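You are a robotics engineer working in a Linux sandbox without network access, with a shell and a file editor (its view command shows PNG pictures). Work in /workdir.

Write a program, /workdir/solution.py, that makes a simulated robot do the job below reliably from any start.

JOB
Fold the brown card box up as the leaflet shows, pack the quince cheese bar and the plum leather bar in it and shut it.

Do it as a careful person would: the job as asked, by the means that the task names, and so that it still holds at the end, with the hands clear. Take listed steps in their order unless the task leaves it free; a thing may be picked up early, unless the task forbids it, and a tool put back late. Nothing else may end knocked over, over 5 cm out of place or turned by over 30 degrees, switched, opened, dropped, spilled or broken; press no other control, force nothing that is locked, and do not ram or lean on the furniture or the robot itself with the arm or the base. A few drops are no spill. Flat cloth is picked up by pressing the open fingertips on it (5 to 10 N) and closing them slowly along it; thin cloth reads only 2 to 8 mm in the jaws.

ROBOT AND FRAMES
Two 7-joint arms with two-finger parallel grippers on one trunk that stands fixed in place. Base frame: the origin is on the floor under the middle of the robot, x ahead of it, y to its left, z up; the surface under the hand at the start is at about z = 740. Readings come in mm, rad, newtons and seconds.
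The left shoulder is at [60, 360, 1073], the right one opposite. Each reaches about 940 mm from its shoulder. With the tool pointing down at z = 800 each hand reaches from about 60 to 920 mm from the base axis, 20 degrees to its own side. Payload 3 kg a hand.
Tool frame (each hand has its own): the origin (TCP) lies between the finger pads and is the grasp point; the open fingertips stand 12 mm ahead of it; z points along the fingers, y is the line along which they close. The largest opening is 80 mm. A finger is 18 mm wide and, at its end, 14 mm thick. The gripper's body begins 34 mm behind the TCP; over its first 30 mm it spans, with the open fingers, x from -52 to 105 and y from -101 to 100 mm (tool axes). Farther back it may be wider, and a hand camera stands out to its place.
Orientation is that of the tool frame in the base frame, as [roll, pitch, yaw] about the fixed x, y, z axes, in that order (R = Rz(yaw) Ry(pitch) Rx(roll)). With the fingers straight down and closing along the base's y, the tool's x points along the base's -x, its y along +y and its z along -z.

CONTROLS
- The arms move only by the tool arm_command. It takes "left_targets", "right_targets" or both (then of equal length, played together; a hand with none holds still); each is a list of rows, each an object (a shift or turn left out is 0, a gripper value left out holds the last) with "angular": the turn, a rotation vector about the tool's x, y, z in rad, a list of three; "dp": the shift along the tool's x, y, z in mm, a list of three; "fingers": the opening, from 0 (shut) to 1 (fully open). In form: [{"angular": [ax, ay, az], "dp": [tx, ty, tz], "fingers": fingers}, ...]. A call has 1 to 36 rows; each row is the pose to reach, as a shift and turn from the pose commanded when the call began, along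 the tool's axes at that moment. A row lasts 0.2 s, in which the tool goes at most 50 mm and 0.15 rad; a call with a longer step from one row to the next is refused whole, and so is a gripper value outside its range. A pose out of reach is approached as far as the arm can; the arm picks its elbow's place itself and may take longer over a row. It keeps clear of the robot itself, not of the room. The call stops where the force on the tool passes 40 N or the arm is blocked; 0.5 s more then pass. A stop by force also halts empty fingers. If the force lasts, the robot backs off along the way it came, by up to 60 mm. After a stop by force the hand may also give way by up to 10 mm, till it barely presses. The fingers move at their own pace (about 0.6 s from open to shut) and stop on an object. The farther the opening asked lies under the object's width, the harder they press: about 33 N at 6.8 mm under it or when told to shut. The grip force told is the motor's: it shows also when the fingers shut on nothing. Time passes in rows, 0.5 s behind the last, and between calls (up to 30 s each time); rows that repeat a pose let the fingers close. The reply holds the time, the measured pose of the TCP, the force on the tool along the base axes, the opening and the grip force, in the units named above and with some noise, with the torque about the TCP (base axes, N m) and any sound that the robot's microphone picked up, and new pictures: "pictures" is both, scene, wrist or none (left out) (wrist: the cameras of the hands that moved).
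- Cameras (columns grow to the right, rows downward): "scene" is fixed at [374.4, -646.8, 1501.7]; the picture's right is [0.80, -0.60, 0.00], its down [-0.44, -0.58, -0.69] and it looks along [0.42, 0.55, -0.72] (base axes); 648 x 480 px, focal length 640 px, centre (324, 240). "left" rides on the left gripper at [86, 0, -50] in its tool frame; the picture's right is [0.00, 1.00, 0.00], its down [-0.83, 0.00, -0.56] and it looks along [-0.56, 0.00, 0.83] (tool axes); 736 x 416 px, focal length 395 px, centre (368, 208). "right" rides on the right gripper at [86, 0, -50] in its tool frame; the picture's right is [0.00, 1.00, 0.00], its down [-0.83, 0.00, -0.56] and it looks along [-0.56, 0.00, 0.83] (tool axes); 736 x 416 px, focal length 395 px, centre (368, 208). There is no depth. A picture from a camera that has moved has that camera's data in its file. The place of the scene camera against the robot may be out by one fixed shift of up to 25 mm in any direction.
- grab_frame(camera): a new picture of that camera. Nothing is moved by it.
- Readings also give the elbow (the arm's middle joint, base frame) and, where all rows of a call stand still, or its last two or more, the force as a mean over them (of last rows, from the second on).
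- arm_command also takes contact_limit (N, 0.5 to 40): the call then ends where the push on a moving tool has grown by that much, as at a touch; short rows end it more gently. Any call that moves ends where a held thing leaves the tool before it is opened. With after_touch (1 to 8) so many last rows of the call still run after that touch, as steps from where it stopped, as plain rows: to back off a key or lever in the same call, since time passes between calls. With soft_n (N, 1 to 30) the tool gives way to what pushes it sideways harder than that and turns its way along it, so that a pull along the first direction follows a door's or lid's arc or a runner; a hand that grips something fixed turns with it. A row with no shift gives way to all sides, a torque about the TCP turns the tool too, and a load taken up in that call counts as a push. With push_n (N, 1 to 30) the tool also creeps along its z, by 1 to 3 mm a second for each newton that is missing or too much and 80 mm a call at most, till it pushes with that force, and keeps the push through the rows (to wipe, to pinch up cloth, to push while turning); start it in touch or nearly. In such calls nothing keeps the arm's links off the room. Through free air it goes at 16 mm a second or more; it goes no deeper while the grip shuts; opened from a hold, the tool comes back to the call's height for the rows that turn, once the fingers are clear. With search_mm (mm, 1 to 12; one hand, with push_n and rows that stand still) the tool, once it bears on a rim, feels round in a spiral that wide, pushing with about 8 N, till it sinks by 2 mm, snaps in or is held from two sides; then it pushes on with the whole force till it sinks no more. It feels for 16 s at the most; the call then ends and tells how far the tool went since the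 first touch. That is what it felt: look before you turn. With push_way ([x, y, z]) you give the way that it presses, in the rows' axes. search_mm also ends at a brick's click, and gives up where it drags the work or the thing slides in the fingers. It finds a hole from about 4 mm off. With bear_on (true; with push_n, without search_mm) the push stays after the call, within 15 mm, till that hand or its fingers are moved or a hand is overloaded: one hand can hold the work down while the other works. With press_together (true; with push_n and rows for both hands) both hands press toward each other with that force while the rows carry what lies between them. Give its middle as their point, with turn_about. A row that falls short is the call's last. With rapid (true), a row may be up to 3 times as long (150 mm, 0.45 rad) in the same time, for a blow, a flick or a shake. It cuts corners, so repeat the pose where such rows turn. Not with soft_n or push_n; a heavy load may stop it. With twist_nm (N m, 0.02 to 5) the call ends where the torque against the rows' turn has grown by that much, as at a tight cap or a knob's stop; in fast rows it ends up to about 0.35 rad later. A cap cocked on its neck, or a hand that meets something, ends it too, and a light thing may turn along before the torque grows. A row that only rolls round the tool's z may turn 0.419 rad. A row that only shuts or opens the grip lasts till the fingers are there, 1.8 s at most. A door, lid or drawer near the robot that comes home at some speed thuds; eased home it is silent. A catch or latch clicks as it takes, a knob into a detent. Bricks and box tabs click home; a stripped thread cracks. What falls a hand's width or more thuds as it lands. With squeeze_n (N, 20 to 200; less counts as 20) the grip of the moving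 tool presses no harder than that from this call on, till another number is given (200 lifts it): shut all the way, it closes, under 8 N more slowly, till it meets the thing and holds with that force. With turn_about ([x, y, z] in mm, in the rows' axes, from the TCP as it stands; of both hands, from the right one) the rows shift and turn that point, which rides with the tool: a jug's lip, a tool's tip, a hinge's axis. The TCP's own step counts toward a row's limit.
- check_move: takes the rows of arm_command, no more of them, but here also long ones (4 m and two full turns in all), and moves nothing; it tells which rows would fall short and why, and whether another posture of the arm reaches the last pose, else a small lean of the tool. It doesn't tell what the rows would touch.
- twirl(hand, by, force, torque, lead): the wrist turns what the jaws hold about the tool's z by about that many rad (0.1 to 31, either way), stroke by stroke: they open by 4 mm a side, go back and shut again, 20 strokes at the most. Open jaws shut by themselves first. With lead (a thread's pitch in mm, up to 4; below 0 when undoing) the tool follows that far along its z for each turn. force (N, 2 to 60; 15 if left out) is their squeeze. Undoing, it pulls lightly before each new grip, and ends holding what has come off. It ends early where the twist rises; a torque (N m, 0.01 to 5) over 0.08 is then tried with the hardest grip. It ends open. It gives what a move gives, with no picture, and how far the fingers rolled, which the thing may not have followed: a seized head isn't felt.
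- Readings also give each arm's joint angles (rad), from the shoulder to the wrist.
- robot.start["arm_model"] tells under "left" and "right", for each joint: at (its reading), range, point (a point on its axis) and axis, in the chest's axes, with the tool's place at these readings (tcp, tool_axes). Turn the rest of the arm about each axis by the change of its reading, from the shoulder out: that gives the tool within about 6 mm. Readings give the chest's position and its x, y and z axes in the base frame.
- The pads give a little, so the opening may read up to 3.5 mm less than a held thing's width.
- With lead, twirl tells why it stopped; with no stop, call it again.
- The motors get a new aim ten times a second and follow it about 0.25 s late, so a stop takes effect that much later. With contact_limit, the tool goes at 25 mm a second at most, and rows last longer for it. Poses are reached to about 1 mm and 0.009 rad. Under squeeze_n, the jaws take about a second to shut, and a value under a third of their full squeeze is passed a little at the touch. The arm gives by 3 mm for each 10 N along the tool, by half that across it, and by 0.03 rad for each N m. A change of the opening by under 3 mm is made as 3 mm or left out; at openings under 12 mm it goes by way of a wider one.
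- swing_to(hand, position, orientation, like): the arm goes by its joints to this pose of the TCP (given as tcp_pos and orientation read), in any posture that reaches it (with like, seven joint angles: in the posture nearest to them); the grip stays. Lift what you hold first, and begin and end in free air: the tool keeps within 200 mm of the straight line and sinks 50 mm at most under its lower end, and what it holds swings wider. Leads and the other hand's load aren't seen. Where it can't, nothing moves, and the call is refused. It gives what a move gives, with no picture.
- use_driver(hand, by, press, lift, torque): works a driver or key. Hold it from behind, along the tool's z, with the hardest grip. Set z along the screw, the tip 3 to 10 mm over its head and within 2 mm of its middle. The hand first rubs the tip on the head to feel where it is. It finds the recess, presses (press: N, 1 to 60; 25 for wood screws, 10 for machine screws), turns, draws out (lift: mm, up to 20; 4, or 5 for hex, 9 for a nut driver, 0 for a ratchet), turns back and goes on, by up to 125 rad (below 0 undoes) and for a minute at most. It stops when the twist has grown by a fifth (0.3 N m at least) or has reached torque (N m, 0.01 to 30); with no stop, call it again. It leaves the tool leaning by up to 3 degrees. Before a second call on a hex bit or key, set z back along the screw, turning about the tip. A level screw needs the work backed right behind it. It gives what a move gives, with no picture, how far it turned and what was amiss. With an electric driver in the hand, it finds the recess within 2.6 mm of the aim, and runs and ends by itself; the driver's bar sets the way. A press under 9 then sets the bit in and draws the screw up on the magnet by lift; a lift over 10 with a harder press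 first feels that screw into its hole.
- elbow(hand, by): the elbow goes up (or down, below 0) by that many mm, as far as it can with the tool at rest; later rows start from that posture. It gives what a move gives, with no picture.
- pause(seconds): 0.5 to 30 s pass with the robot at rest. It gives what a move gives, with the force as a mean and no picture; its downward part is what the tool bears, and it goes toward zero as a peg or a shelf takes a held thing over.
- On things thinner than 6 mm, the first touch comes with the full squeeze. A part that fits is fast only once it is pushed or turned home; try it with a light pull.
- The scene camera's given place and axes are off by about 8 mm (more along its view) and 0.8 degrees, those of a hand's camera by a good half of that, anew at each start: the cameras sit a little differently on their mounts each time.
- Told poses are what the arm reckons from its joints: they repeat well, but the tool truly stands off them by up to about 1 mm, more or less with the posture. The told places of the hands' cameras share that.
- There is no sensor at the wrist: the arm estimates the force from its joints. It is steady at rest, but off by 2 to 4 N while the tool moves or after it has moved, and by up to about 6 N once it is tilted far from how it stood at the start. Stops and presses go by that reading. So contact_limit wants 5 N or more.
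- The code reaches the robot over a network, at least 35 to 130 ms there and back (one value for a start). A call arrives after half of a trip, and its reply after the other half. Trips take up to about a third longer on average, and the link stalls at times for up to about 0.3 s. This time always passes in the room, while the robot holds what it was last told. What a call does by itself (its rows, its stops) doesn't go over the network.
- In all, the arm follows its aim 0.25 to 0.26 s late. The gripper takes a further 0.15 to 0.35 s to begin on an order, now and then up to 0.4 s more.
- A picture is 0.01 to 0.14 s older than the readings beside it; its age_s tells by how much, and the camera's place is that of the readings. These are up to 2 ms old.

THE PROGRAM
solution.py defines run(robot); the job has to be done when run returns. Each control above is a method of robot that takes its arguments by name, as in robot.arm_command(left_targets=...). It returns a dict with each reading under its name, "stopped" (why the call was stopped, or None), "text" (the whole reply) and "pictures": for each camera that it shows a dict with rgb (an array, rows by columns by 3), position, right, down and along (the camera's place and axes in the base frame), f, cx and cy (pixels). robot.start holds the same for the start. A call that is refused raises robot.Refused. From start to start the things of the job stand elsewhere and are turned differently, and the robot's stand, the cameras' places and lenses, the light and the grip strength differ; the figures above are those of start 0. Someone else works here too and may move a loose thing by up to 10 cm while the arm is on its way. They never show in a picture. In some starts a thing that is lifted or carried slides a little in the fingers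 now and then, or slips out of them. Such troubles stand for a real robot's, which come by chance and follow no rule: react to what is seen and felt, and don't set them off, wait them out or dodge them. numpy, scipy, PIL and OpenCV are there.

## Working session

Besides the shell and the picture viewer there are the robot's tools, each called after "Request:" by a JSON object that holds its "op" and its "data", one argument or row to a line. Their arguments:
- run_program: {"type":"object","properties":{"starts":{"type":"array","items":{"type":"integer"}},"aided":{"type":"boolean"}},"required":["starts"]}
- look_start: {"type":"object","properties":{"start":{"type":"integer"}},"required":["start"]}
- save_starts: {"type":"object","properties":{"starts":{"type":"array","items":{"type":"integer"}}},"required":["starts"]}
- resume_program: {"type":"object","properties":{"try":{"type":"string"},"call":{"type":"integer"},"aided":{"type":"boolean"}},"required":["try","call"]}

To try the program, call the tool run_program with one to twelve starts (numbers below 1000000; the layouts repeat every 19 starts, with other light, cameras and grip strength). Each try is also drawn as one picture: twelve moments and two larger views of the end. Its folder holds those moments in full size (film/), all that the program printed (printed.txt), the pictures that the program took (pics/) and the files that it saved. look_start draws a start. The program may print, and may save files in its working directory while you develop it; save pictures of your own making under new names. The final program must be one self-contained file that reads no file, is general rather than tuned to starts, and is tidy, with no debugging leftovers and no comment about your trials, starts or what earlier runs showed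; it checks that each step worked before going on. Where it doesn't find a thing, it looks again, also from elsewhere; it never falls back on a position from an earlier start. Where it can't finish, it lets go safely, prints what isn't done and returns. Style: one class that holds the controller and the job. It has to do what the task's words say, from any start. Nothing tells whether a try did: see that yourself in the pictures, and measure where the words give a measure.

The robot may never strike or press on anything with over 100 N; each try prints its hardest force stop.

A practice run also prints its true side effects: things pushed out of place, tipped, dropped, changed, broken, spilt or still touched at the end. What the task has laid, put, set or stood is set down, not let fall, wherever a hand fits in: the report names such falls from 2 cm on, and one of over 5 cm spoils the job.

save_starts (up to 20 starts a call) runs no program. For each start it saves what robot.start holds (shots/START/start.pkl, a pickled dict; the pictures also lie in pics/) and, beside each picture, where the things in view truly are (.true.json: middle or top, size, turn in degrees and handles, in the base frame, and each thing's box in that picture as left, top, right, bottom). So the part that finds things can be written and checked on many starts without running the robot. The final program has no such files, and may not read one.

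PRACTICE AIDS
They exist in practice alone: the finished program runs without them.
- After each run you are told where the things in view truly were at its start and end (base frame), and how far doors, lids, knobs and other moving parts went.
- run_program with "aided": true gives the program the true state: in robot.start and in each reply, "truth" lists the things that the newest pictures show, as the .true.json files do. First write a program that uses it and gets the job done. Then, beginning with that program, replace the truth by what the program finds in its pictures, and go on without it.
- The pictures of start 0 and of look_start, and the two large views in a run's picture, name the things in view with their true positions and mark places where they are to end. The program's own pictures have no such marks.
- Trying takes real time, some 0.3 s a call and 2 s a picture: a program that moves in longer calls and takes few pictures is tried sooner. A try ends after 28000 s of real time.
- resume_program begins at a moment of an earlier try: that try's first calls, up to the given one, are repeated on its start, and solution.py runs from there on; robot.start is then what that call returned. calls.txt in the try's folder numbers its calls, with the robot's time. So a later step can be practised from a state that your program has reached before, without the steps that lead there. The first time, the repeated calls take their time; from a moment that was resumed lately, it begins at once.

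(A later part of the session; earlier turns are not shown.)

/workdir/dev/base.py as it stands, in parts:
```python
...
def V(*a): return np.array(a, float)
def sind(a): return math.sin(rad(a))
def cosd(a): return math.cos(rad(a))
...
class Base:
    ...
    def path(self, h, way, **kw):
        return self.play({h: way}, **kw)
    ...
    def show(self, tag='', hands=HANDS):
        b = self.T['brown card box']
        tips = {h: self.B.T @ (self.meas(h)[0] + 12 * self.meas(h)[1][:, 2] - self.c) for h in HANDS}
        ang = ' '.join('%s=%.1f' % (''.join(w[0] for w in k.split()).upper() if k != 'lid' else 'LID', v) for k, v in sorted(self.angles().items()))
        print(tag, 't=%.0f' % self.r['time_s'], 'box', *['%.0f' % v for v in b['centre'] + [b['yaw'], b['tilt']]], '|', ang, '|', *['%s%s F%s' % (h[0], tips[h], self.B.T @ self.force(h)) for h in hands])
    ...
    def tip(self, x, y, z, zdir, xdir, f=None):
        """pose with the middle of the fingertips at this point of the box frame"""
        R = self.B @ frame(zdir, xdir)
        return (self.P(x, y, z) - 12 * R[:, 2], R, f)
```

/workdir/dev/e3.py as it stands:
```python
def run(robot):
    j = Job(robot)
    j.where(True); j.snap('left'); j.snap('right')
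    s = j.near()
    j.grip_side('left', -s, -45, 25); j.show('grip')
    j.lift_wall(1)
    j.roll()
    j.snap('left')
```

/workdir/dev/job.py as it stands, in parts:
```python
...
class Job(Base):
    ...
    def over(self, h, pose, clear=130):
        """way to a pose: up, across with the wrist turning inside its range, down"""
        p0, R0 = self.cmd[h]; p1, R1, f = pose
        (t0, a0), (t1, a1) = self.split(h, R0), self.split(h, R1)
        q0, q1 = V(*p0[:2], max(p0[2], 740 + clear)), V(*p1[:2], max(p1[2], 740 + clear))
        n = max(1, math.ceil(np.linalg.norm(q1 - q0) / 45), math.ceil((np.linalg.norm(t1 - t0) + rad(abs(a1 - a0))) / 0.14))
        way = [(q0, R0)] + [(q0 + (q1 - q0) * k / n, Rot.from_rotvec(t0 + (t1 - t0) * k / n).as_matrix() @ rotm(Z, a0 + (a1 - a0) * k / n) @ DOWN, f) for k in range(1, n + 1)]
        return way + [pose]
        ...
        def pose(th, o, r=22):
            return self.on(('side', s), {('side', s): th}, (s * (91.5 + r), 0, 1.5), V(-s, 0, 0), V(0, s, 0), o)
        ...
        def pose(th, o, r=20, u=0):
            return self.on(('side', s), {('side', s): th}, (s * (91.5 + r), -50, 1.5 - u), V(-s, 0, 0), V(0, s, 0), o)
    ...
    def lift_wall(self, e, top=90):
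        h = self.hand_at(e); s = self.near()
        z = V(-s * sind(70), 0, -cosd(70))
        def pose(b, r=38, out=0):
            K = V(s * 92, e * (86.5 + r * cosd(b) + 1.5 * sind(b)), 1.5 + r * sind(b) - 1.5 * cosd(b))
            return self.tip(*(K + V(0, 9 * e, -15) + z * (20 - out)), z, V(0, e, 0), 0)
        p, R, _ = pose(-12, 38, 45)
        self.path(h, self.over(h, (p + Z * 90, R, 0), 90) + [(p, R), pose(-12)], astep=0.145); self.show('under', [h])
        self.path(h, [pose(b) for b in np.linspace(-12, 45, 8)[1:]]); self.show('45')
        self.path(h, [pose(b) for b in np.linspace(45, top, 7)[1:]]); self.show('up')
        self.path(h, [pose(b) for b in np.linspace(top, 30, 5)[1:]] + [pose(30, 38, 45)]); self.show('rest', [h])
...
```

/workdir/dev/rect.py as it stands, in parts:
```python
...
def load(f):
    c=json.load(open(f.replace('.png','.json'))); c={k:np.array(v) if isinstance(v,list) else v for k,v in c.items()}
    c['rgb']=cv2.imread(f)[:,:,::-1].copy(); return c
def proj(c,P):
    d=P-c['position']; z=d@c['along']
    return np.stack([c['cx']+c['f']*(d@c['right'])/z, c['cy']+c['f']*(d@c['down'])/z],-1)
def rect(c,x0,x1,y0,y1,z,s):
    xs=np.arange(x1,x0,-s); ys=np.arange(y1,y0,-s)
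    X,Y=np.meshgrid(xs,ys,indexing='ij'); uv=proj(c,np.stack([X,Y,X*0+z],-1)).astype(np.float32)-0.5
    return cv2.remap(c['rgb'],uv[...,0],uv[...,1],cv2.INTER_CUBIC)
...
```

```bash
cd /workdir && cat dev/dry.py && cat dev/kin.py && ls runs/019_start14 runs/019_start14/* start0 start0/pics && cat runs/019_start14/printed.txt | head -60
```

```text
import sys; sys.path.insert(0,'/workdir/dev')
from kin import *
ns={}; exec(compile(open('/workdir/solution.py').read(),'solution.py','exec'),ns)
box=[float(v) for v in sys.argv[2:5]] or None
f=Fake(int(sys.argv[1]),box); ns['run'](f); print('time',f.t,'calls',f.n)
import pickle, numpy as np, math
from scipy.spatial.transform import Rotation as Rot
S=pickle.load(open('/workdir/shots/0/start.pkl','rb'))
def rodr(a,t):
    K=np.array([[0,-a[2],a[1]],[a[2],0,-a[0]],[-a[1],a[0],0]]); return np.eye(3)+math.sin(t)*K+(1-math.cos(t))*K@K
class Arm:
    def __init__(s,h):
        m=S['arm_model'][h]; s.h=h
        s.at=np.array(m['at']); s.rng=np.array(m['range']); o=np.array([0,0,1073.])
        s.pt=np.array(m['point'])+o; s.ax=np.array(m['axis']); s.ax/=np.linalg.norm(s.ax,axis=1)[:,None]
        s.tcp=np.array(m['tcp'])+o; s.R0=Rot.from_matrix(np.array(m['tool_axes']).T).as_matrix()
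    def fk(s,q):
        R=np.eye(3); t=np.zeros(3); P=[];A=[]
        for i in range(7):
            p=R@s.pt[i]+t; a=R@s.ax[i]; P.append(p);A.append(a)
            Q=rodr(a,q[i]-s.at[i]); R=Q@R; t=Q@(t-p)+p
        return R@s.tcp+t, R@s.R0, np.array(P), np.array(A)
    def ik(s,p,R,q,it=30):
        q=np.array(q,float)
        for k in range(it):
            pp,RR,P,A=s.fk(q)
            e=np.r_[(p-pp)/300,Rot.from_matrix(R@RR.T).as_rotvec()]
            if np.linalg.norm(e)<3e-4: break
            J=np.vstack([np.cross(A,pp-P).T/300,A.T])
            w=np.ones(7)
            for _ in range(3):
                Jw=J*w
                dq=w*(Jw.T@np.linalg.solve(Jw@Jw.T+1e-3*np.eye(6),e))
                lo=s.rng[:,0].copy(); lo[3]=0.5
                bad=((q+dq<lo)|(q+dq>s.rng[:,1]))&(w>0)
                if not bad.any(): break
                w[bad]=0
            q=np.clip(q+dq*min(1,0.3/max(1e-9,abs(dq).max())),lo,s.rng[:,1])
        pp,RR,_,_=s.fk(q)
        return q,np.linalg.norm(p-pp),np.linalg.norm(Rot.from_matrix(R@RR.T).as_rotvec())
    def spheres(s,q,opening=0):
        p,R,P,A=s.fk(q); out=[]
        def cap(a,b,r,n,name):
            for t in np.linspace(0,1,n): out.append((*(a+(b-a)*t),r,name))
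        cap(P[1],P[2],62,5,0); cap(P[3]-A[3]*55,P[3]+A[3]*55,58,3,1)
        u=A[4]*np.sign(A[4]@(P[4]-P[3])); f0=P[4]-384*u
        cap(f0,f0+u*140,58,3,2)
        side=A[5]*(1 if s.h=='right' else 1)
        cap(f0+u*170+side*55,P[4]+side*75,38,5,3)
        cap(P[4]-side*5,P[4]+side*50,50,2,4)
        z=R[:,2]; top=p-207*z
        cap(top-z*35,top+z*70,47,4,5); cap(P[4],top,48,3,4)
        T=lambda *v:p+R@np.array(v,float)
        cap(T(0,-75,-60),T(0,75,-60),27,7,6); cap(T(0,-72,-85),T(0,72,-85),30,6,6)
        cap(T(86,0,-52),T(92,0,-56),18,2,7); cap(T(30,0,-90),T(86,0,-55),8,5,7)
        cap(T(-40,0,-70),T(-40,0,-110),12,3,7)
        for sg in (-1,1): cap(T(0,sg*(opening/2+7),3),T(0,sg*(opening/2+14),-30),10,4,8)
        return np.array(out)
ARM={h:Arm(h) for h in ('left','right')}
NAMES=['upper','elbow','fore','fore2','wrist','link7','hand','cam','finger']
def gap(ql,qr,ol=0,orr=0):
    a=ARM['left'].spheres(ql,ol); b=ARM['right'].spheres(qr,orr)
    d=np.linalg.norm(a[:,None,:3]-b[None,:,:3],axis=2)-a[:,None,3]-b[None,:,3]
    i,j=np.unravel_index(d.argmin(),d.shape); return d[i,j],NAMES[int(a[i,4])],NAMES[int(b[j,4])]
class Fake:
    """kinematic stand-in for the robot"""
    class Refused(Exception): pass
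    def __init__(s,start=0,box=None):
        import json
        s.start=pickle.load(open(f'/workdir/shots/{start}/start.pkl','rb'))
        s.q={h:np.array(s.start[h+'_joint angles']) for h in ARM}; s.o={h:80. for h in ARM}
        s.pose={h:(np.array(s.start[h+'_tcp_pos']),Rot.from_euler('xyz',s.start[h+'_orientation']).as_matrix()) for h in ARM}
        T={}
        for c in ['scene','left','right']:
            for t in json.load(open(f'/workdir/shots/{start}/pics/000_{c}.true.json'))['things']: T[t['name']]=t
        if box: T['brown card box'].update(centre=[box[0],box[1],741],yaw=180+box[2])
        s.truth=list(T.values()); s.start['truth']=s.truth; s.t=0; s.n=0; s.verbose=True
    def reply(s,text=''):
        r=dict(s.start); r.update(text=text,stopped=None,time_s=s.t)
        for h in ARM:
            r[h+'_tcp_pos']=s.pose[h][0].tolist(); r[h+'_orientation']=Rot.from_matrix(s.pose[h][1]).as_euler('xyz').tolist(); r[h+'_joint angles']=s.q[h].tolist(); r[h+'_opening']=s.o[h]
        return r
    def arm_command(s,left_targets=None,right_targets=None,**kw):
        rows={h:t for h,t in (('left',left_targets),('right',right_targets)) if t}
        p0=dict(s.pose); n=len(next(iter(rows.values()))); worst=(1e9,); err={h:(0,0) for h in rows}; low={h:(1e9,) for h in rows}; s.n+=1
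        assert n<=36
        for i in range(n):
            for h,t in rows.items():
                w=t[i]; p=p0[h][0]+p0[h][1]@np.array(w.get('dp',[0,0,0])); R=p0[h][1]@Rot.from_rotvec(w.get('angular',[0,0,0])).as_matrix()
                if 'fingers' in w: s.o[h]=80*w['fingers']
                s.q[h],e,ea=ARM[h].ik(p,R,s.q[h]); s.pose[h]=(p,R); err[h]=max(err[h],(e,ea))
                sp=ARM[h].spheres(s.q[h],s.o[h]); sp=sp[(sp[:,4]<8)&(sp[:,0]+sp[:,3]>505)]
                if len(sp): k=(sp[:,2]-sp[:,3]).argmin(); low[h]=min(low[h],(sp[k,2]-sp[k,3]-740,NAMES[int(sp[k,4])]))
            worst=min(worst,gap(s.q['left'],s.q['right'],s.o['left'],s.o['right'])+(i,))
        s.t+=0.2*n+0.6
        msg=''
        if worst[0]<35: msg+=' GAP %.0f %s-%s row %d'%worst
        for h in rows:
            if err[h][0]>1.5 or err[h][1]>0.01: msg+=' %s SHORT %.0f %.2f'%(h,*err[h])
            if low[h][0]<8: msg+=' %s LOW %.0f %s'%(h,*low[h])
            m=np.minimum(s.q[h]-ARM[h].rng[:,0],ARM[h].rng[:,1]-s.q[h]); m[3]=min(m[3],s.q[h][3]-0.5)
            if m.min()<0.15: msg+=' %s LIMIT j%d %s'%(h,m.argmin()+1,np.round(s.q[h],2).tolist())
        if msg and s.verbose: print('   [fake call %d]'%s.n,msg)
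        return s.reply()
    def swing_to(s,hand,position,orientation,like=None):
        R=Rot.from_euler('xyz',orientation).as_matrix(); p=np.array(position)
        s.q[hand],e,ea=ARM[hand].ik(p,R,like if like is not None else s.q[hand],200); s.pose[hand]=(p,R); s.t+=3
        if e>1: print('   swing SHORT',e)
        return s.reply()
    def pause(s,seconds): s.t+=seconds; return s.reply()
    def grab_frame(s,camera): return s.reply()
runs/019_start14/calls.txt
runs/019_start14/film.png
runs/019_start14/printed.txt
runs/019_start14/solution.py

runs/019_start14:
calls.txt
film
film.png
pics
printed.txt
solution.py

runs/019_start14/film:
00_0s.png
01_13s.png
02_34s.png
03_45s.png
04_62s.png
05_77s.png
06_98s.png
07_116s.png
08_133s.png
09_151s.png
10_165s.png
11_180s.png

runs/019_start14/pics:
083_scene.json
083_scene.png
084_scene.json
084_scene.png
085_left.json
085_left.png
086_right.json
086_right.png
104_right.json
104_right.png
105_left.json
105_left.png

start0:
pics

start0/pics:
000_left.json
000_left.png
000_right.json
000_right.png
000_scene.json
000_scene.png
grip t=160 box 597 -50 742 0 0 | LBE=71.2 LFE=71.4 LS=67.9 RBE=71.0 RFE=71.2 RS=89.8 | l[-91.8 -45.4  27.1] F[ 0.2  0.5 -0.1] r[ 56.4 370.5 227.1] F[-1.7  1.1  0.4]
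   !! ['right hand out of reach, approached as far as the arm can: row 10 (row 10: joint 2, 5 at its end (1 is at the shoulder); short by 20.0 mm and 0.087 rad)']
under t=165 box 597 -50 742 0 0 | LBE=71.2 LFE=71.4 LS=67.9 RBE=71.0 RFE=71.2 RS=89.6 | r[111.2 148.   96.1] F[-0.7  0.7 -1.6]
   !! ['right hand out of reach, approached as far as the arm can: row 1 (row 1: joint 2, 5 at its end (1 is at the shoulder); short by 38.0 mm and 0.035 rad)']
45 t=166 box 597 -50 742 0 0 | LBE=71.2 LFE=71.4 LS=67.9 RBE=71.0 RFE=71.2 RS=89.6 | l[-90.8 -45.3  27. ] F[0.3 0.3 1.4] r[110.5 146.   91.4] F[-3.1  2.2 -0.1]
   !! ['right hand out of reach, approached as far as the arm can: row 1 (row 1: joint 2, 5 at its end (1 is at the shoulder); short by 27.0 mm and 0.035 rad)']
up t=166 box 597 -50 742 0 0 | LBE=71.2 LFE=71.4 LS=67.9 RBE=71.0 RFE=71.2 RS=89.7 | l[-90.8 -45.3  27. ] F[ 0.6 -0.2  1.7] r[108.3 144.3  87.9] F[-2.9  0.6 -0.5]
   !! ['right hand out of reach, approached as far as the arm can: row 1 (row 1: joint 2, 5 at its end (1 is at the shoulder); short by 35.0 mm and 0.052 rad)']
rest t=167 box 597 -50 742 0 0 | LBE=71.2 LFE=71.4 LS=67.9 RBE=71.0 RFE=71.2 RS=89.7 | r[104.6 138.6  80.9] F[-2.6  0.3 -0.8]
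90 t=172 box 597 -50 742 0 0 | LBE=71.2 LFE=71.4 LS=67.9 RBE=71.0 RFE=71.2 RS=89.7 | l[-90.8 -45.3  27. ] F[0.  1.  1.3] r[14.6 97.4 87.3] F[-0.1  2.2  0.3]
g 45 t=174 box 597 -50 742 0 0 | LBE=71.2 LFE=71.4 LS=67.9 RBE=71.0 RFE=71.2 RS=89.7 | l[-90.8 -45.3  27. ] F[0.6 0.9 1. ] r[15.1 68.3 82.2] F[-1.7  1.8  0.7]
g 90 t=176 box 597 -50 742 0 0 | LBE=71.2 LFE=71.4 LS=67.9 RBE=71.0 RFE=71.2 RS=89.7 | l[-90.8 -45.4  27. ] F[1.2 1.1 1.7] r[15.  50.8 55.4] F[0.5 0.9 0.9]
g 120 t=177 box 597 -50 742 0 0 | LBE=71.2 LFE=71.4 LS=67.9 RBE=71.0 RFE=71.2 RS=89.7 | l[-90.8 -45.3  27. ] F[1.3 1.1 1.7] r[15.1 46.3 39.8] F[-0.9  1.9  3.1]
g 150 t=178 box 597 -50 742 0 0 | LBE=71.2 LFE=71.4 LS=67.9 RBE=71.0 RFE=71.2 RS=89.7 | l[-90.9 -45.3  27. ] F[0.9 0.7 1.4] r[14.7 51.2 20. ] F[-1.5  0.4  1.1]
g 170 t=179 box 597 -50 742 0 0 | LBE=71.2 LFE=71.4 LS=67.9 RBE=71.0 RFE=71.2 RS=89.7 | l[-90.9 -45.3  27. ] F[1.  0.5 1.5] r[14.3 62.5 13.3] F[-0.9  1.1 -0.3]
g 180 t=180 box 597 -50 742 0 0 | LBE=71.2 LFE=71.4 LS=67.9 RBE=71.0 RFE=71.2 RS=89.7 | l[-90.9 -45.3  27. ] F[0.7 0.6 1. ] r[15.  69.2 11.9] F[-0.9  1.  -1. ]
```

View /workdir/start0/pics/000_scene.png

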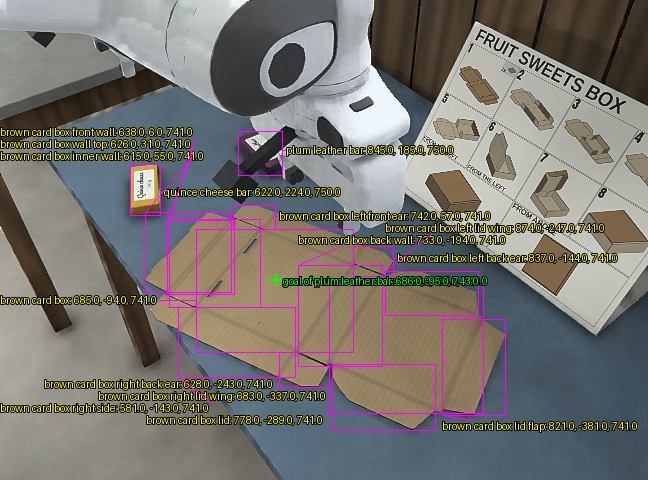

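View /workdir/runs/019_start14/film.png

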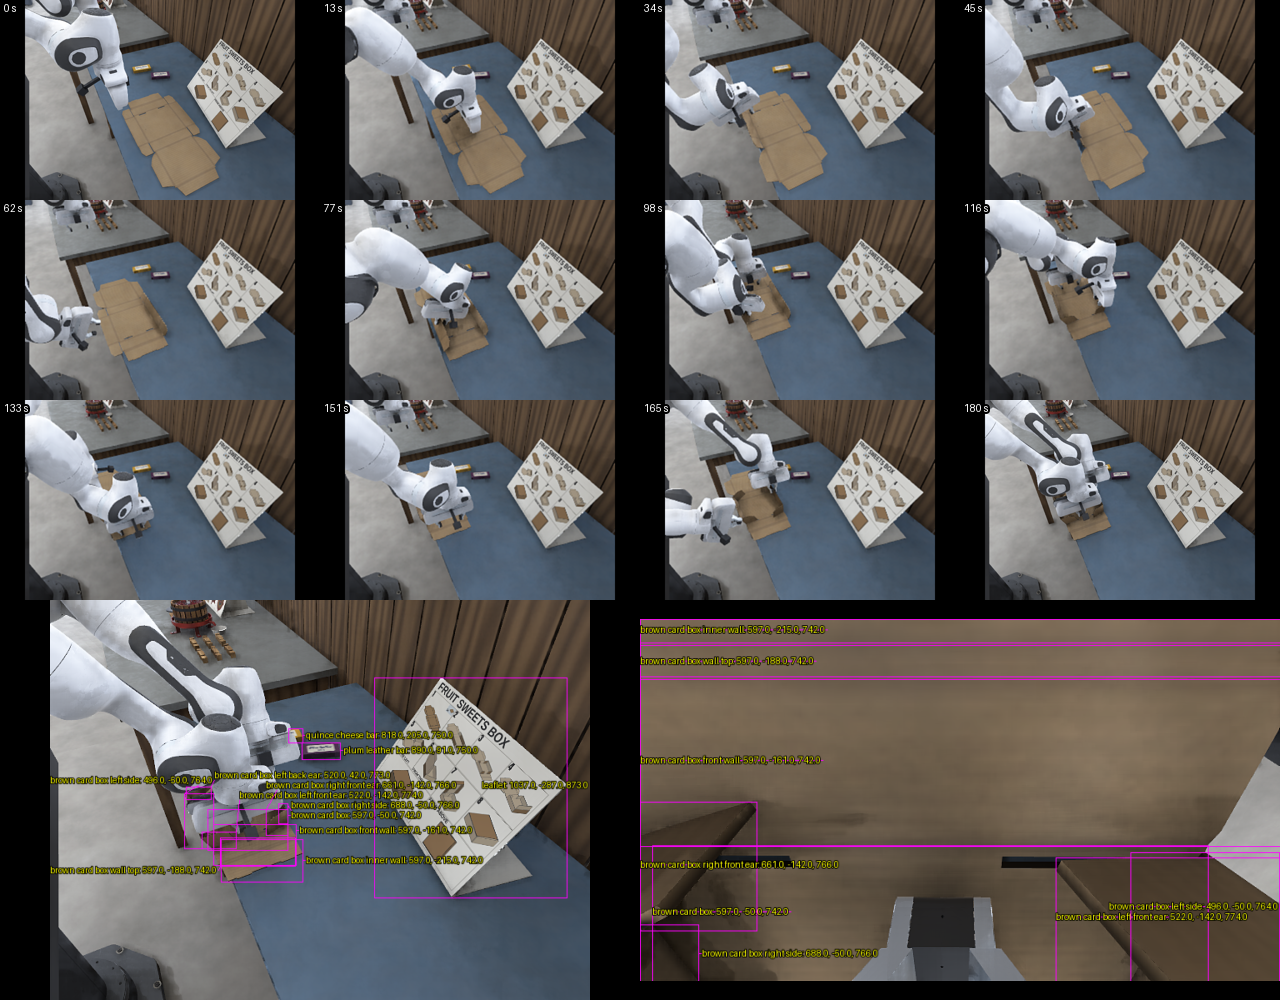

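```bash
cd /workdir && cat runs/019_start14/calls.txt | tail -32 | cut -c1-220; ls pics | head -50
```

```text
51 123.7 s arm_command
52 124.9 s arm_command
53 129.1 s arm_command
54 133.3 s arm_command
55 137.5 s arm_command
56 138.7 s arm_command
57 142.9 s arm_command
58 146.8 s arm_command
59 147.8 s arm_command
60 151.4 s arm_command
61 153.7 s arm_command
62 153.8 s grab_frame
63 153.9 s grab_frame
64 153.9 s grab_frame
65 154.0 s grab_frame
66 157.6 s arm_command
67 159.0 s arm_command
68 159.9 s arm_command
69 164.8 s arm_command
70 165.6 s arm_command
71 166.3 s arm_command
72 167.1 s arm_command
73 169.9 s arm_command
74 172.5 s arm_command
75 174.4 s arm_command
76 175.9 s arm_command
77 177.1 s arm_command
78 178.2 s arm_command
79 179.2 s arm_command
80 180.2 s arm_command
81 180.2 s grab_frame
82 180.3 s grab_frame
a.png
b.png
leaf.png
m0.png
m18.png
m9.png
```

View /workdir/pics/leaf.png

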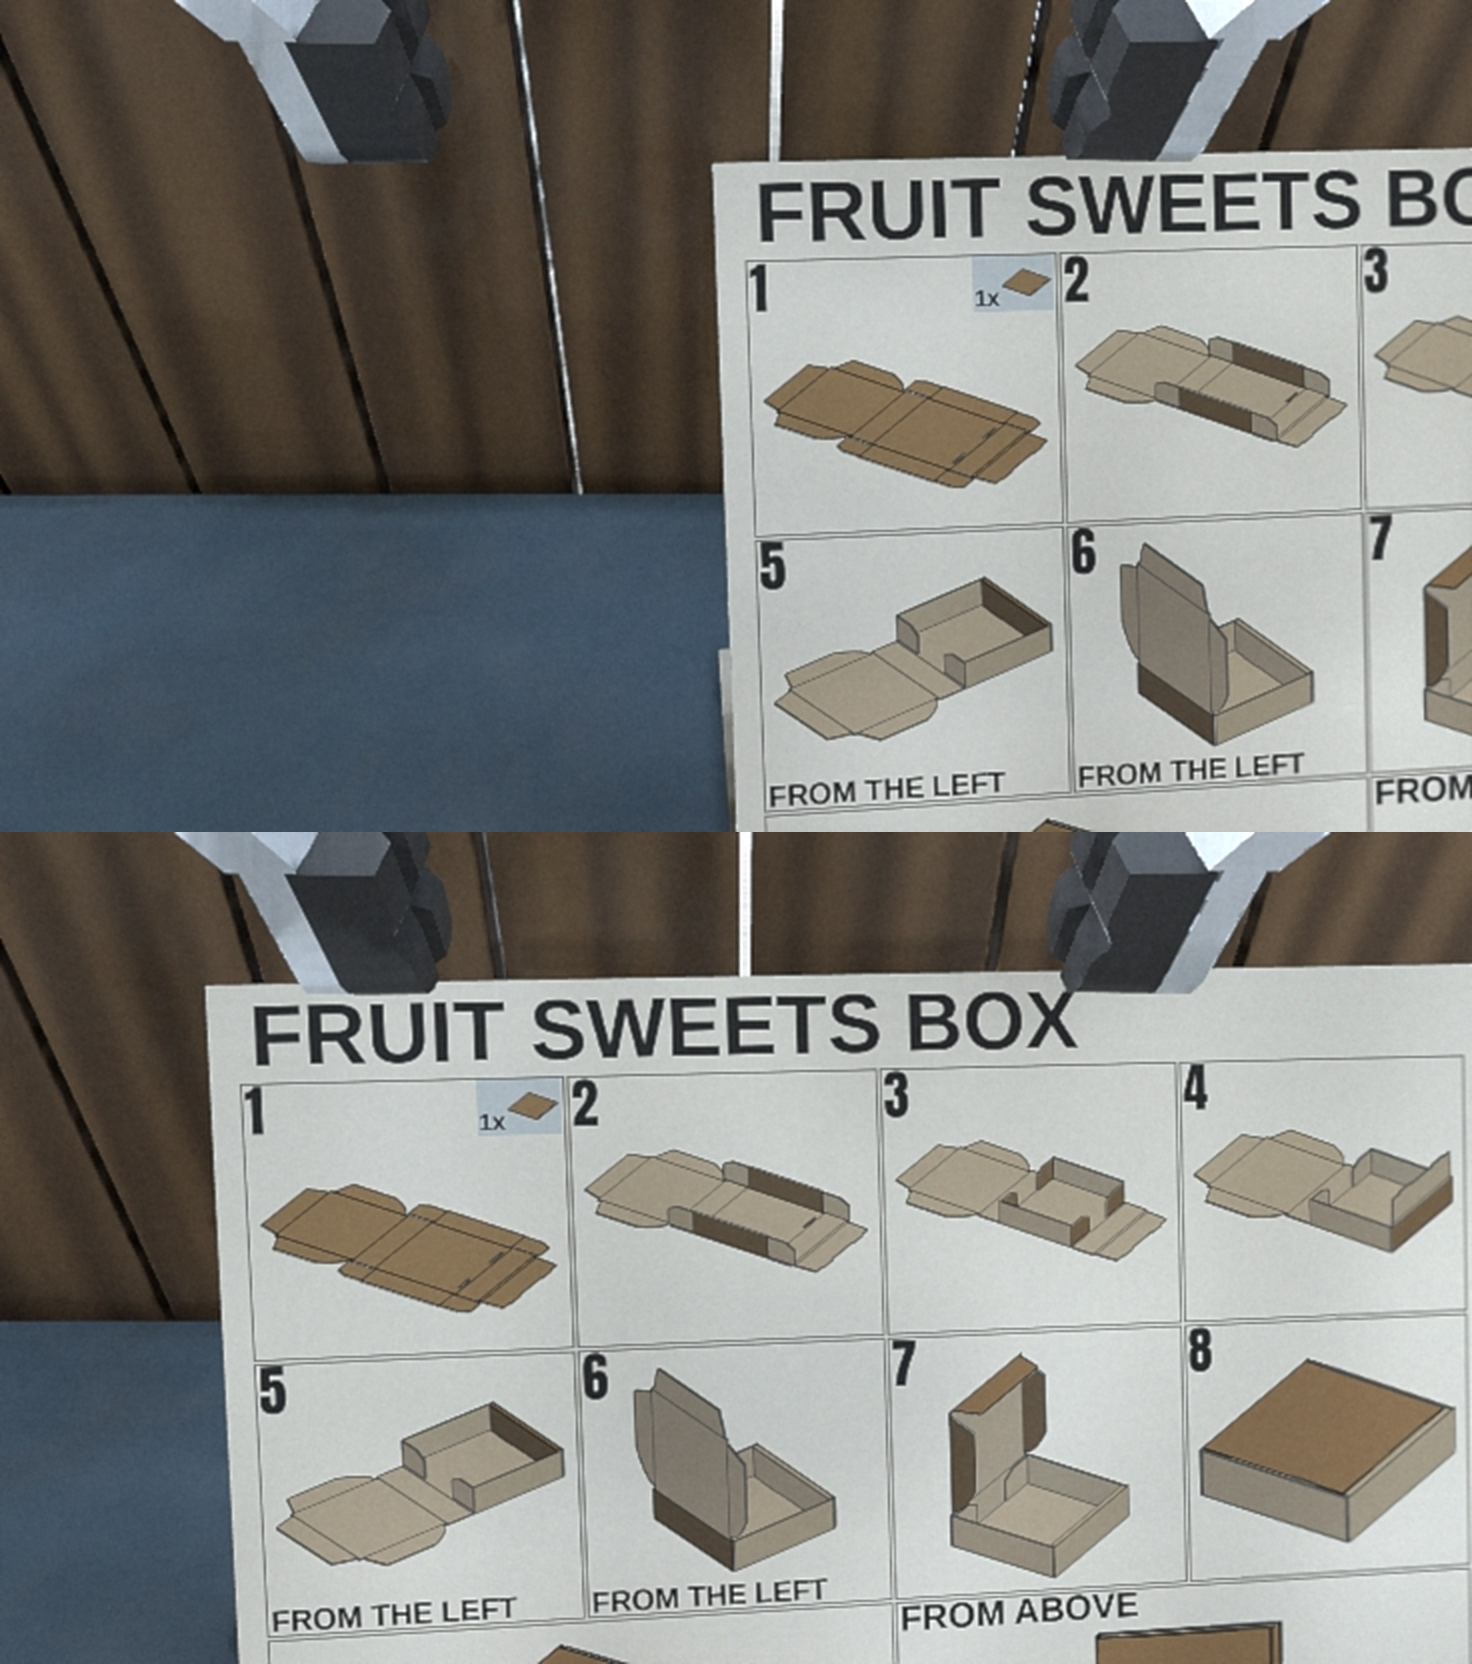

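```bash
cd /workdir && python3 -c "
import json
d=json.load(open('shots/14/pics/000_scene.true.json'))
for t in d['things']: print(t)
print([k for k in d if k!='things'])
"; cat dev/rect.py dev/mont.py
```

```text
{'name': 'brown card box', 'centre': [729.0, -227.0, 741.0], 'size': [183.0, 173.0, 3.0], 'yaw': -179.0, 'tilt': 0, 'foot_top_z': [740.0, 743.0], 'box': [261, 250, 387, 344]}
{'name': 'quince cheese bar', 'centre': [818.0, 205.0, 750.0], 'size': [110.0, 48.0, 20.0], 'yaw': -9.0, 'tilt': 0, 'foot_top_z': [740.0, 760.0], 'box': [257, 154, 303, 177]}
{'name': 'brown card box inside', 'top': [729.0, -229.0, 743.0], 'size': [156.0, 136.0], 'yaw': -179.0}
{'name': 'plum leather bar', 'centre': [890.0, 91.0, 750.0], 'size': [110.0, 48.0, 20.0], 'yaw': -19.0, 'tilt': 0, 'foot_top_z': [740.0, 760.0], 'box': [302, 171, 348, 191]}
{'name': 'brown card box right side', 'centre': [613.0, -229.0, 741.0], 'moves': 'turns', 'axis': [-0.01, 1.0, 0.0], 'pivot': [637.0, -228.0, 741.0], 'now': 0.0, 'shut_open': [90.0, 0.0], 'box': [239, 280, 297, 353]}
{'name': 'brown card box right back ear', 'centre': [615.0, -339.0, 741.0], 'handles': [[619.0, -359.0, 741.0]], 'moves': 'turns', 'axis': [-1.0, -0.01, 0.0], 'pivot': [614.0, -312.0, 741.0], 'now': 0.0, 'shut_open': [90.0, 0.0], 'box': [273, 343, 309, 376]}
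{'name': 'brown card box right front ear', 'centre': [612.0, -116.0, 741.0], 'handles': [[616.0, -93.0, 741.0]], 'moves': 'turns', 'axis': [1.0, 0.01, 0.0], 'pivot': [611.0, -146.0, 741.0], 'now': -0.0, 'shut_open': [90.0, 0.0], 'box': [233, 261, 260, 287]}
{'name': 'brown card box back wall', 'centre': [730.0, -338.0, 741.0], 'moves': 'turns', 'axis': [-1.0, -0.01, 0.0], 'pivot': [730.0, -314.0, 741.0], 'now': -0.0, 'shut_open': [90.0, 0.0], 'box': [298, 306, 402, 366]}
{'name': 'brown card box right lid wing', 'centre': [626.0, -448.0, 741.0], 'handles': [[613.0, -459.0, 741.0]], 'moves': 'turns', 'axis': [-0.01, 1.0, 0.0], 'pivot': [645.0, -445.0, 741.0], 'now': 0.0, 'shut_open': [90.0, 0.0], 'box': [304, 367, 359, 450]}
{'name': 'brown card box front wall', 'centre': [727.0, -116.0, 741.0], 'moves': 'turns', 'axis': [1.0, 0.01, 0.0], 'pivot': [728.0, -140.0, 741.0], 'now': -0.0, 'shut_open': [90.0, 0.0], 'box': [252, 236, 343, 279]}
{'name': 'brown card box wall top', 'centre': [727.0, -89.0, 741.0], 'moves': 'turns', 'axis': [1.0, 0.01, 0.0], 'pivot': [727.0, -92.0, 741.0], 'now': -0.0, 'shut_open': [90.0, 0.0], 'box': [253, 235, 331, 263]}
{'name': 'brown card box inner wall', 'centre': [726.0, -62.0, 741.0], 'handles': [[726.0, -46.0, 741.0]], 'moves': 'turns', 'axis': [1.0, 0.01, 0.0], 'pivot': [727.0, -86.0, 741.0], 'now': 0.0, 'shut_open': [90.0, 0.0], 'box': [247, 223, 330, 261]}
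{'name': 'brown card box lid', 'centre': [732.0, -443.0, 741.0], 'moves': 'turns', 'axis': [-1.0, -0.01, 0.0], 'pivot': [731.0, -362.0, 741.0], 'now': 0.0, 'shut_open': [90.0, 0.0], 'box': [312, 326, 458, 451]}
{'name': 'brown card box left side', 'centre': [844.0, -225.0, 741.0], 'moves': 'turns', 'axis': [0.01, -1.0, 0.0], 'pivot': [820.0, -226.0, 741.0], 'now': 0.0, 'shut_open': [90.0, 0.0], 'box': [344, 243, 408, 305]}
{'name': 'brown card box left back ear', 'centre': [846.0, -336.0, 741.0], 'handles': [[836.0, -356.0, 741.0]], 'moves': 'turns', 'axis': [-1.0, -0.01, 0.0], 'pivot': [846.0, -309.0, 741.0], 'now': 0.0, 'shut_open': [90.0, 0.0], 'box': [388, 297, 420, 326]}
{'name': 'brown card box left front ear', 'centre': [843.0, -113.0, 741.0], 'handles': [[833.0, -90.0, 741.0]], 'moves': 'turns', 'axis': [1.0, 0.01, 0.0], 'pivot': [844.0, -142.0, 741.0], 'now': -0.0, 'shut_open': [90.0, 0.0], 'box': [332, 229, 363, 250]}
['time_s']
import json,pickle,numpy as np,cv2
def load(f):
    c=json.load(open(f.replace('.png','.json'))); c={k:np.array(v) if isinstance(v,list) else v for k,v in c.items()}
    c['rgb']=cv2.imread(f)[:,:,::-1].copy(); return c
def proj(c,P):
    d=P-c['position']; z=d@c['along']
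    return np.stack([c['cx']+c['f']*(d@c['right'])/z, c['cy']+c['f']*(d@c['down'])/z],-1)
def rect(c,x0,x1,y0,y1,z,s):
    xs=np.arange(x1,x0,-s); ys=np.arange(y1,y0,-s)
    X,Y=np.meshgrid(xs,ys,indexing='ij'); uv=proj(c,np.stack([X,Y,X*0+z],-1)).astype(np.float32)-0.5
    return cv2.remap(c['rgb'],uv[...,0],uv[...,1],cv2.INTER_CUBIC)
if __name__=='__main__':
    T=[]
    for i in range(19):
        im=rect(load(f'shots/{i}/pics/000_scene.png'),400,1300,-800,600,740,3)
        for x in range(400,1300,100): cv2.line(im,(0,int((1300-x)/3)),(8,int((1300-x)/3)),(255,255,0))
        for y in range(-800,600,100): cv2.line(im,(int((600-y)/3),0),(int((600-y)/3),8 if y else 300),(255,255,0))
        cv2.line(im,(0,int((1300-550)/3)),(500,int((1300-550)/3)),(255,0,0))
        cv2.putText(im,str(i),(12,30),0,0.8,(0,255,0),2)
        T.append(im)
    T.append(T[0]*0)
    cv2.imwrite('pics/a.png',np.vstack([np.hstack(T[k:k+4]) for k in range(0,20,4)])[:,:,::-1])
    c=load('runs/003_start8/pics/002_right.png')
    im=rect(c,699-160,699+160,-194-360,-194+210,743,1/3)
    for x in range(-150,160,10): cv2.line(im,(0,(160-x)*3),(12 if x%50 else 30,(160-x)*3),(255,255,0))
    for y in range(-350,210,10): cv2.line(im,((210-y)*3,0),((210-y)*3,12 if y%50 else 30),(255,255,0))
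    cv2.imwrite('pics/b.png',im[:,:,::-1])
import sys
from PIL import Image, ImageDraw
# usage: mont.py out cols scale files...
out,cols,sc=sys.argv[1],int(sys.argv[2]),float(sys.argv[3]); fs=sys.argv[4:]
ims=[Image.open(f).convert('RGB') for f in fs]
ims=[i.resize((int(i.width*sc),int(i.height*sc)),Image.LANCZOS) for i in ims]
w=max(i.width for i in ims); h=max(i.height for i in ims)
W=Image.new('RGB',(w*cols,h*((len(ims)+cols-1)//cols)))
for j,(im,f) in enumerate(zip(ims,fs)):
    ImageDraw.Draw(im).text((3,3),f.split('/')[-1],fill=(255,255,0))
    W.paste(im,((j%cols)*w,(j//cols)*h))
W.save(out)
```

```bash
cd /workdir && python3 - <<'E'
s=open('dev/job.py').read()
s=s.replace("""        self.path(h, self.over(h, (p + Z * 90, R, 0), 90) + [(p, R), pose(-12)], astep=0.145); self.show('under', [h])
""","""        up = lambda t, dx, dz: self.tip(s * (91.5 + dx), e * 125, dz, V(-s * sind(t), 0, -cosd(t)), V(0, e, 0), 0)
        self.path(h, self.over(h, up(0, 0, 110), 110) + [up(35, 50, 75), (p, R), pose(-12)], astep=0.145); self.show('under', [h]); print(self.r[h + '_joint angles'])
""")
open('dev/job.py','w').write(s)
E
cat dev/base.py dev/job.py dev/e3.py > solution.py; python3 dev/dry.py 14 596 -50 180 | grep fake
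```

```text
   [fake call 8]  right SHORT 55 0.34
   [fake call 9]  right SHORT 56 0.35
   [fake call 10]  right SHORT 58 0.36
   [fake call 11]  right SHORT 58 0.35
   [fake call 12]  right SHORT 56 0.34
   [fake call 13]  right SHORT 54 0.33
   [fake call 14]  right SHORT 51 0.31
   [fake call 15]  right SHORT 49 0.30
```

Request:
{"op": "resume_program", "data": {
  "try": "018_start14",
  "call": 62,
  "aided": true
}}

```text
start 14: the program ran to its end; ended at 184 s after 20 calls; force stops 1, the hardest at 40 N; side effects: sk box right side is still touched; picture: runs/020_start14/film.png
truly, at the start (base frame, mm): brown card box middle [729.0, -227.0, 741.0], turned -179.0 degrees; quince cheese bar middle [818.0, 205.0, 750.0], turned -9.0 degrees; brown card box inside top [729.0, -229.0, 743.0], turned -179.0 degrees; plum leather bar middle [890.0, 91.0, 750.0], turned -19.0 degrees; brown card box right side middle [613.0, -229.0, 741.0], turned to 0.0 degrees (shut 90.0, open 0.0); brown card box right back ear middle [615.0, -339.0, 741.0], turned to 0.0 degrees (shut 90.0, open 0.0); brown card box right front ear middle [612.0, -116.0, 741.0], turned to -0.0 degrees (shut 90.0, open 0.0); brown card box back wall middle [730.0, -338.0, 741.0], turned to -0.0 degrees (shut 90.0, open 0.0); brown card box right lid wing middle [626.0, -448.0, 741.0], turned to 0.0 degrees (shut 90.0, open 0.0); brown card box front wall middle [727.0, -116.0, 741.0], turned to -0.0 degrees (shut 90.0, open 0.0); brown card box wall top middle [727.0, -89.0, 741.0], turned to -0.0 degrees (shut 90.0, open 0.0); brown card box inner wall middle [726.0, -62.0, 741.0], turned to 0.0 degrees (shut 90.0, open 0.0); brown card box lid middle [732.0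, -443.0, 741.0], turned to 0.0 degrees (shut 90.0, open 0.0); brown card box left side middle [844.0, -225.0, 741.0], turned to 0.0 degrees (shut 90.0, open 0.0); brown card box left back ear middle [846.0, -336.0, 741.0], turned to 0.0 degrees (shut 90.0, open 0.0); brown card box left front ear middle [843.0, -113.0, 741.0], turned to -0.0 degrees (shut 90.0, open 0.0)
truly, at the end (base frame, mm): brown card box middle [597.0, -51.0, 745.0], turned 0.0 degrees; quince cheese bar middle [818.0, 205.0, 750.0], turned -9.0 degrees; plum leather bar middle [890.0, 91.0, 750.0], turned -19.0 degrees; brown card box front wall middle [597.0, -162.0, 750.0], turned to 0.5 degrees (shut 90.0, open 0.0); brown card box right back ear middle [663.0, 42.0, 765.0], turned to 71.0 degrees (shut 90.0, open 0.0); brown card box right side middle [688.0, -50.0, 769.0], turned to 89.7 degrees (shut 90.0, open 0.0); brown card box left front ear middle [522.0, -142.0, 782.0], turned to 71.3 degrees (shut 90.0, open 0.0); brown card box wall top middle [597.0, -189.0, 752.0], turned to -0.1 degrees (shut 90.0, open 0.0); brown card box right front ear middle [661.0, -142.0, 774.0], turned to 71.2 degrees (shut 90.0, open 0.0); brown card box inner wall middle [597.0, -216.0, 753.0], turned to 0.1 degrees (shut 90.0, open 0.0); brown card box left side middle [496.0, -50.0, 768.0], turned to 67.9 degrees (shut 90.0, open 0.0); brown card box back wall middle [596.0, 60.0, 741.0], turned to 2.6 degrees (shut 90.0, open 0.0); brown card box lid flap middle [596.0, 266.0, 742.0], turned to 0.1 degrees (shut 90.0, open 0.0); leaflet middle [1037.0, -287.0, 873.0], turned -100.0 degrees
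truly, parts that move: brown card box right side turns from 90 (shut) to 0 (open) degrees: 0 at the start, 0 to 92.3 on the way, 89.7 at the end; brown card box right back ear turns from 90 (shut) to 0 (open) degrees: 0 at the start, 0 to 71 on the way, 71 at the end; brown card box right front ear turns from 90 (shut) to 0 (open) degrees: -0 at the start, -0 to 71.3 on the way, 71.2 at the end; brown card box back wall turns from 90 (shut) to 0 (open) degrees: -0 at the start, -0.1 to 2.8 on the way, 2.6 at the end; brown card box right lid wing turns from 90 (shut) to 0 (open) degrees: 0 at the start, 0 to 4.1 on the way, 1.4 at the end; brown card box front wall turns from 90 (shut) to 0 (open) degrees: -0 at the start, -0.7 to 0.5 on the way, 0.5 at the end; brown card box wall top turns from 90 (shut) to 0 (open) degrees: -0 at the start, -0.1 to -0 on the way, -0.1 at the end; brown card box inner wall turns from 90 (shut) to 0 (open) degrees: 0 at the start, 0 to 0.1 on the way, 0.1 at the end
grip t=160 box 597 -50 742 0 0 | LBE=71.2 LFE=71.4 LS=67.9 RBE=71.0 RFE=71.2 RS=89.8 | l[-92.  -45.3  27. ] F[ 0.2  0.5 -0.1] r[ 56.4 370.5 227.1] F[-1.7  1.1  0.4]
   stopped: stopped in row 21 (right hand): the force on the tool passed its limit at 40 N (the readings are from after the stop); the commanded pose is now the measured one
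under t=165 box 596 -49 742 0 0 | LBE=71.2 LFE=71.4 LS=67.9 RBE=71.0 RFE=71.2 RS=89.7 | r[ 83.4 132.5 -29.4] F[ 0.2  0.8 -0.5]
[0.456, 0.723, 0.093, 2.485, -2.608, 1.312, 1.543]
45 t=167 box 601 -46 754 1 5 | BW=0.8 LBE=71.2 LFE=71.4 LS=67.9 LID=0.8 RBE=71.0 RFE=71.2 RLW=1.0 RS=92.0 | l[-96.2 -50.5  30.6] F[-6.2 -6.3  0.8] r[ 75.9 128.4   4.2] F[ 9.6 10.7 -6.4]
up t=169 box 602 -45 760 0 7 | FW=-0.7 LBE=71.1 LFE=71.3 LS=67.9 LID=4.9 RBE=71.0 RFE=71.1 RLW=4.1 RS=92.3 | l[-98.1 -51.7  32.3] F[-7.7 -8.   2. ] r[ 76.  102.   16.6] F[ 7.3 10.2 -6. ]
rest t=171 box 597 -51 746 0 3 | BW=2.8 LBE=71.0 LFE=71.3 LS=67.9 RBE=71.0 RFE=71.2 RLW=1.4 RS=89.5 | r[113.3 129.7  14.8] F[-1.8  2.1  0.5]
90 t=177 box 597 -51 745 0 3 | BW=2.6 LBE=71.0 LFE=71.3 LS=67.9 RBE=71.0 RFE=71.2 RLW=1.4 RS=89.7 | l[-91.2 -46.5  28.2] F[1.5 0.9 0. ] r[13.  98.  89.2] F[-0.2  2.6  0.3]
g 45 t=178 box 597 -51 745 0 3 | BW=2.6 LBE=71.0 LFE=71.3 LS=67.9 RBE=71.0 RFE=71.2 RLW=1.4 RS=89.7 | l[-91.1 -46.5  28.1] F[2.  0.5 0.5] r[13.3 68.8 83.3] F[-1.4  2.8  0.5]
g 90 t=179 box 597 -51 745 0 3 | BW=2.6 LBE=71.0 LFE=71.3 LS=67.9 RBE=71.0 RFE=71.2 RLW=1.4 RS=89.7 | l[-91.1 -46.5  28.1] F[2.2 0.1 0.8] r[12.9 51.  57.7] F[-0.9  2.   1.1]
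g 120 t=180 box 597 -51 745 0 3 | BW=2.6 LBE=71.0 LFE=71.3 LS=67.9 RBE=71.0 RFE=71.2 RLW=1.4 RS=89.7 | l[-91.1 -46.5  28.1] F[ 2.4 -0.1  1. ] r[12.5 46.3 41.2] F[0.9 2.3 2.1]
g 150 t=182 box 597 -51 745 0 3 | BW=2.6 LBE=71.0 LFE=71.3 LS=67.9 RBE=71.0 RFE=71.2 RLW=1.4 RS=89.7 | l[-91.1 -46.5  28.1] F[2.2 0.2 0.7] r[12.7 51.4 21.2] F[-1.2 -0.1  2.9]
g 170 t=183 box 597 -51 745 0 3 | BW=2.6 LBE=71.0 LFE=71.3 LS=67.9 RBE=71.0 RFE=71.2 RLW=1.4 RS=89.7 | l[-91.1 -46.5  28.1] F[2.3 0.3 0.9] r[13.  63.3 14.6] F[-0.4  0.  -0.7]
g 180 t=184 box 597 -51 745 0 3 | BW=2.6 LBE=71.0 LFE=71.3 LS=67.9 RBE=71.0 RFE=71.2 RLW=1.4 RS=89.7 | l[-91.1 -46.5  28.1] F[ 1.9 -0.   0.2] r[12.8 69.9 13.2] F[0.4 0.7 0.7]
```

```bash
cd /workdir && ls runs/020_start14/pics runs/018_start14/pics; python3 - <<'E'
import sys; sys.path.insert(0,'dev')
from rect import *
import glob
f=sorted(glob.glob('runs/018_start14/pics/*_right.png'))
print(f)
c=load(f[1] if len(f)>1 else f[0]); print(c['position'],c['along'])
im=c['rgb'].copy()
for x,col in ((528.5,(255,0,0)),(518,(0,255,0))):
    for y in range(-400,100,25):
        u,v=proj(c,np.array([x,y,740.])); cv2.circle(im,(int(u),int(v)),1,col,-1)
s=load('shots/14/pics/000_scene.png'); im2=s['rgb'].copy()
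for x,col in ((528.5,(255,0,0)),):
    for y in range(-500,400,50):
        u,v=proj(s,np.array([x,y,740.])); cv2.circle(im2,(int(u),int(v)),1,col,-1)
W=np.zeros((480,736+648,3),np.uint8); W[:416,:736]=im; W[:,736:]=im2
cv2.imwrite('pics/a.png',W[:,:,::-1])
E
```

```text
runs/018_start14/pics:
000_left.json
000_left.png
000_right.json
000_right.png
000_scene.json
000_scene.png
004_right.json
004_right.png
049_scene.json
049_scene.png
082_scene.json
082_scene.png

runs/020_start14/pics:
084_scene.json
084_scene.png
085_scene.json
085_scene.png
086_left.json
086_left.png
087_right.json
087_right.png
105_right.json
105_right.png
106_left.json
106_left.png
['runs/018_start14/pics/000_right.png', 'runs/018_start14/pics/004_right.png']
[ 611.  -387.7 1030.1] [-0.005   0.5618 -0.8272]
```

View /workdir/pics/a.png

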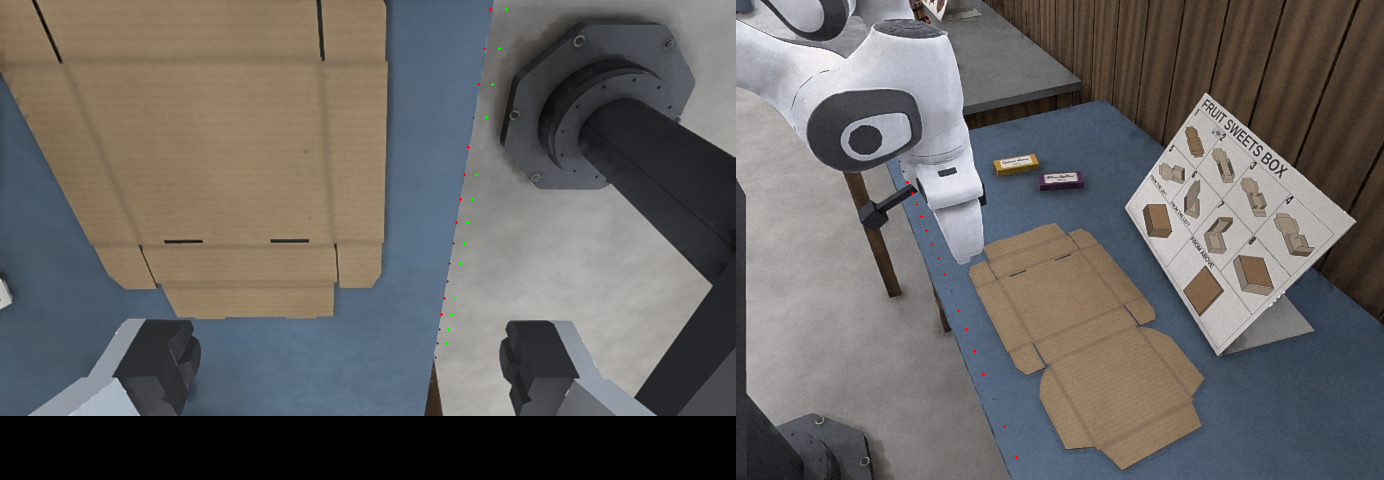

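```bash
cd /workdir && python3 - <<'E'
import sys; sys.path.insert(0,'dev')
from rect import *
c=load('runs/018_start14/pics/004_right.png')
im=rect(c,480,900,-450,120,741,0.5)
def px(x,y): return int((120-y)*2),int((900-x)*2)
a=np.radians(0.75); B=np.array([[np.cos(a),-np.sin(a)],[np.sin(a),np.cos(a)]])
for p in [(-139,83),(-139,-83),(-85.5,186.3),(85.5,186.3),(-92.7,134.6),(92.7,134.6),(32,79),(68,79),(-32,79),(-68,79),(-127.3,141.5),(-127.3,-137.5),(139,83)]:
    q=B@p+[728.8,-226.9]; cv2.circle(im,px(*q),2,(255,0,0),-1)
for y in range(-450,120,25): cv2.circle(im,px(528.5,y),2,(255,0,0),-1)
cv2.imwrite('pics/a.png',im[:,:,::-1])
E
```

```text
(no output)
```

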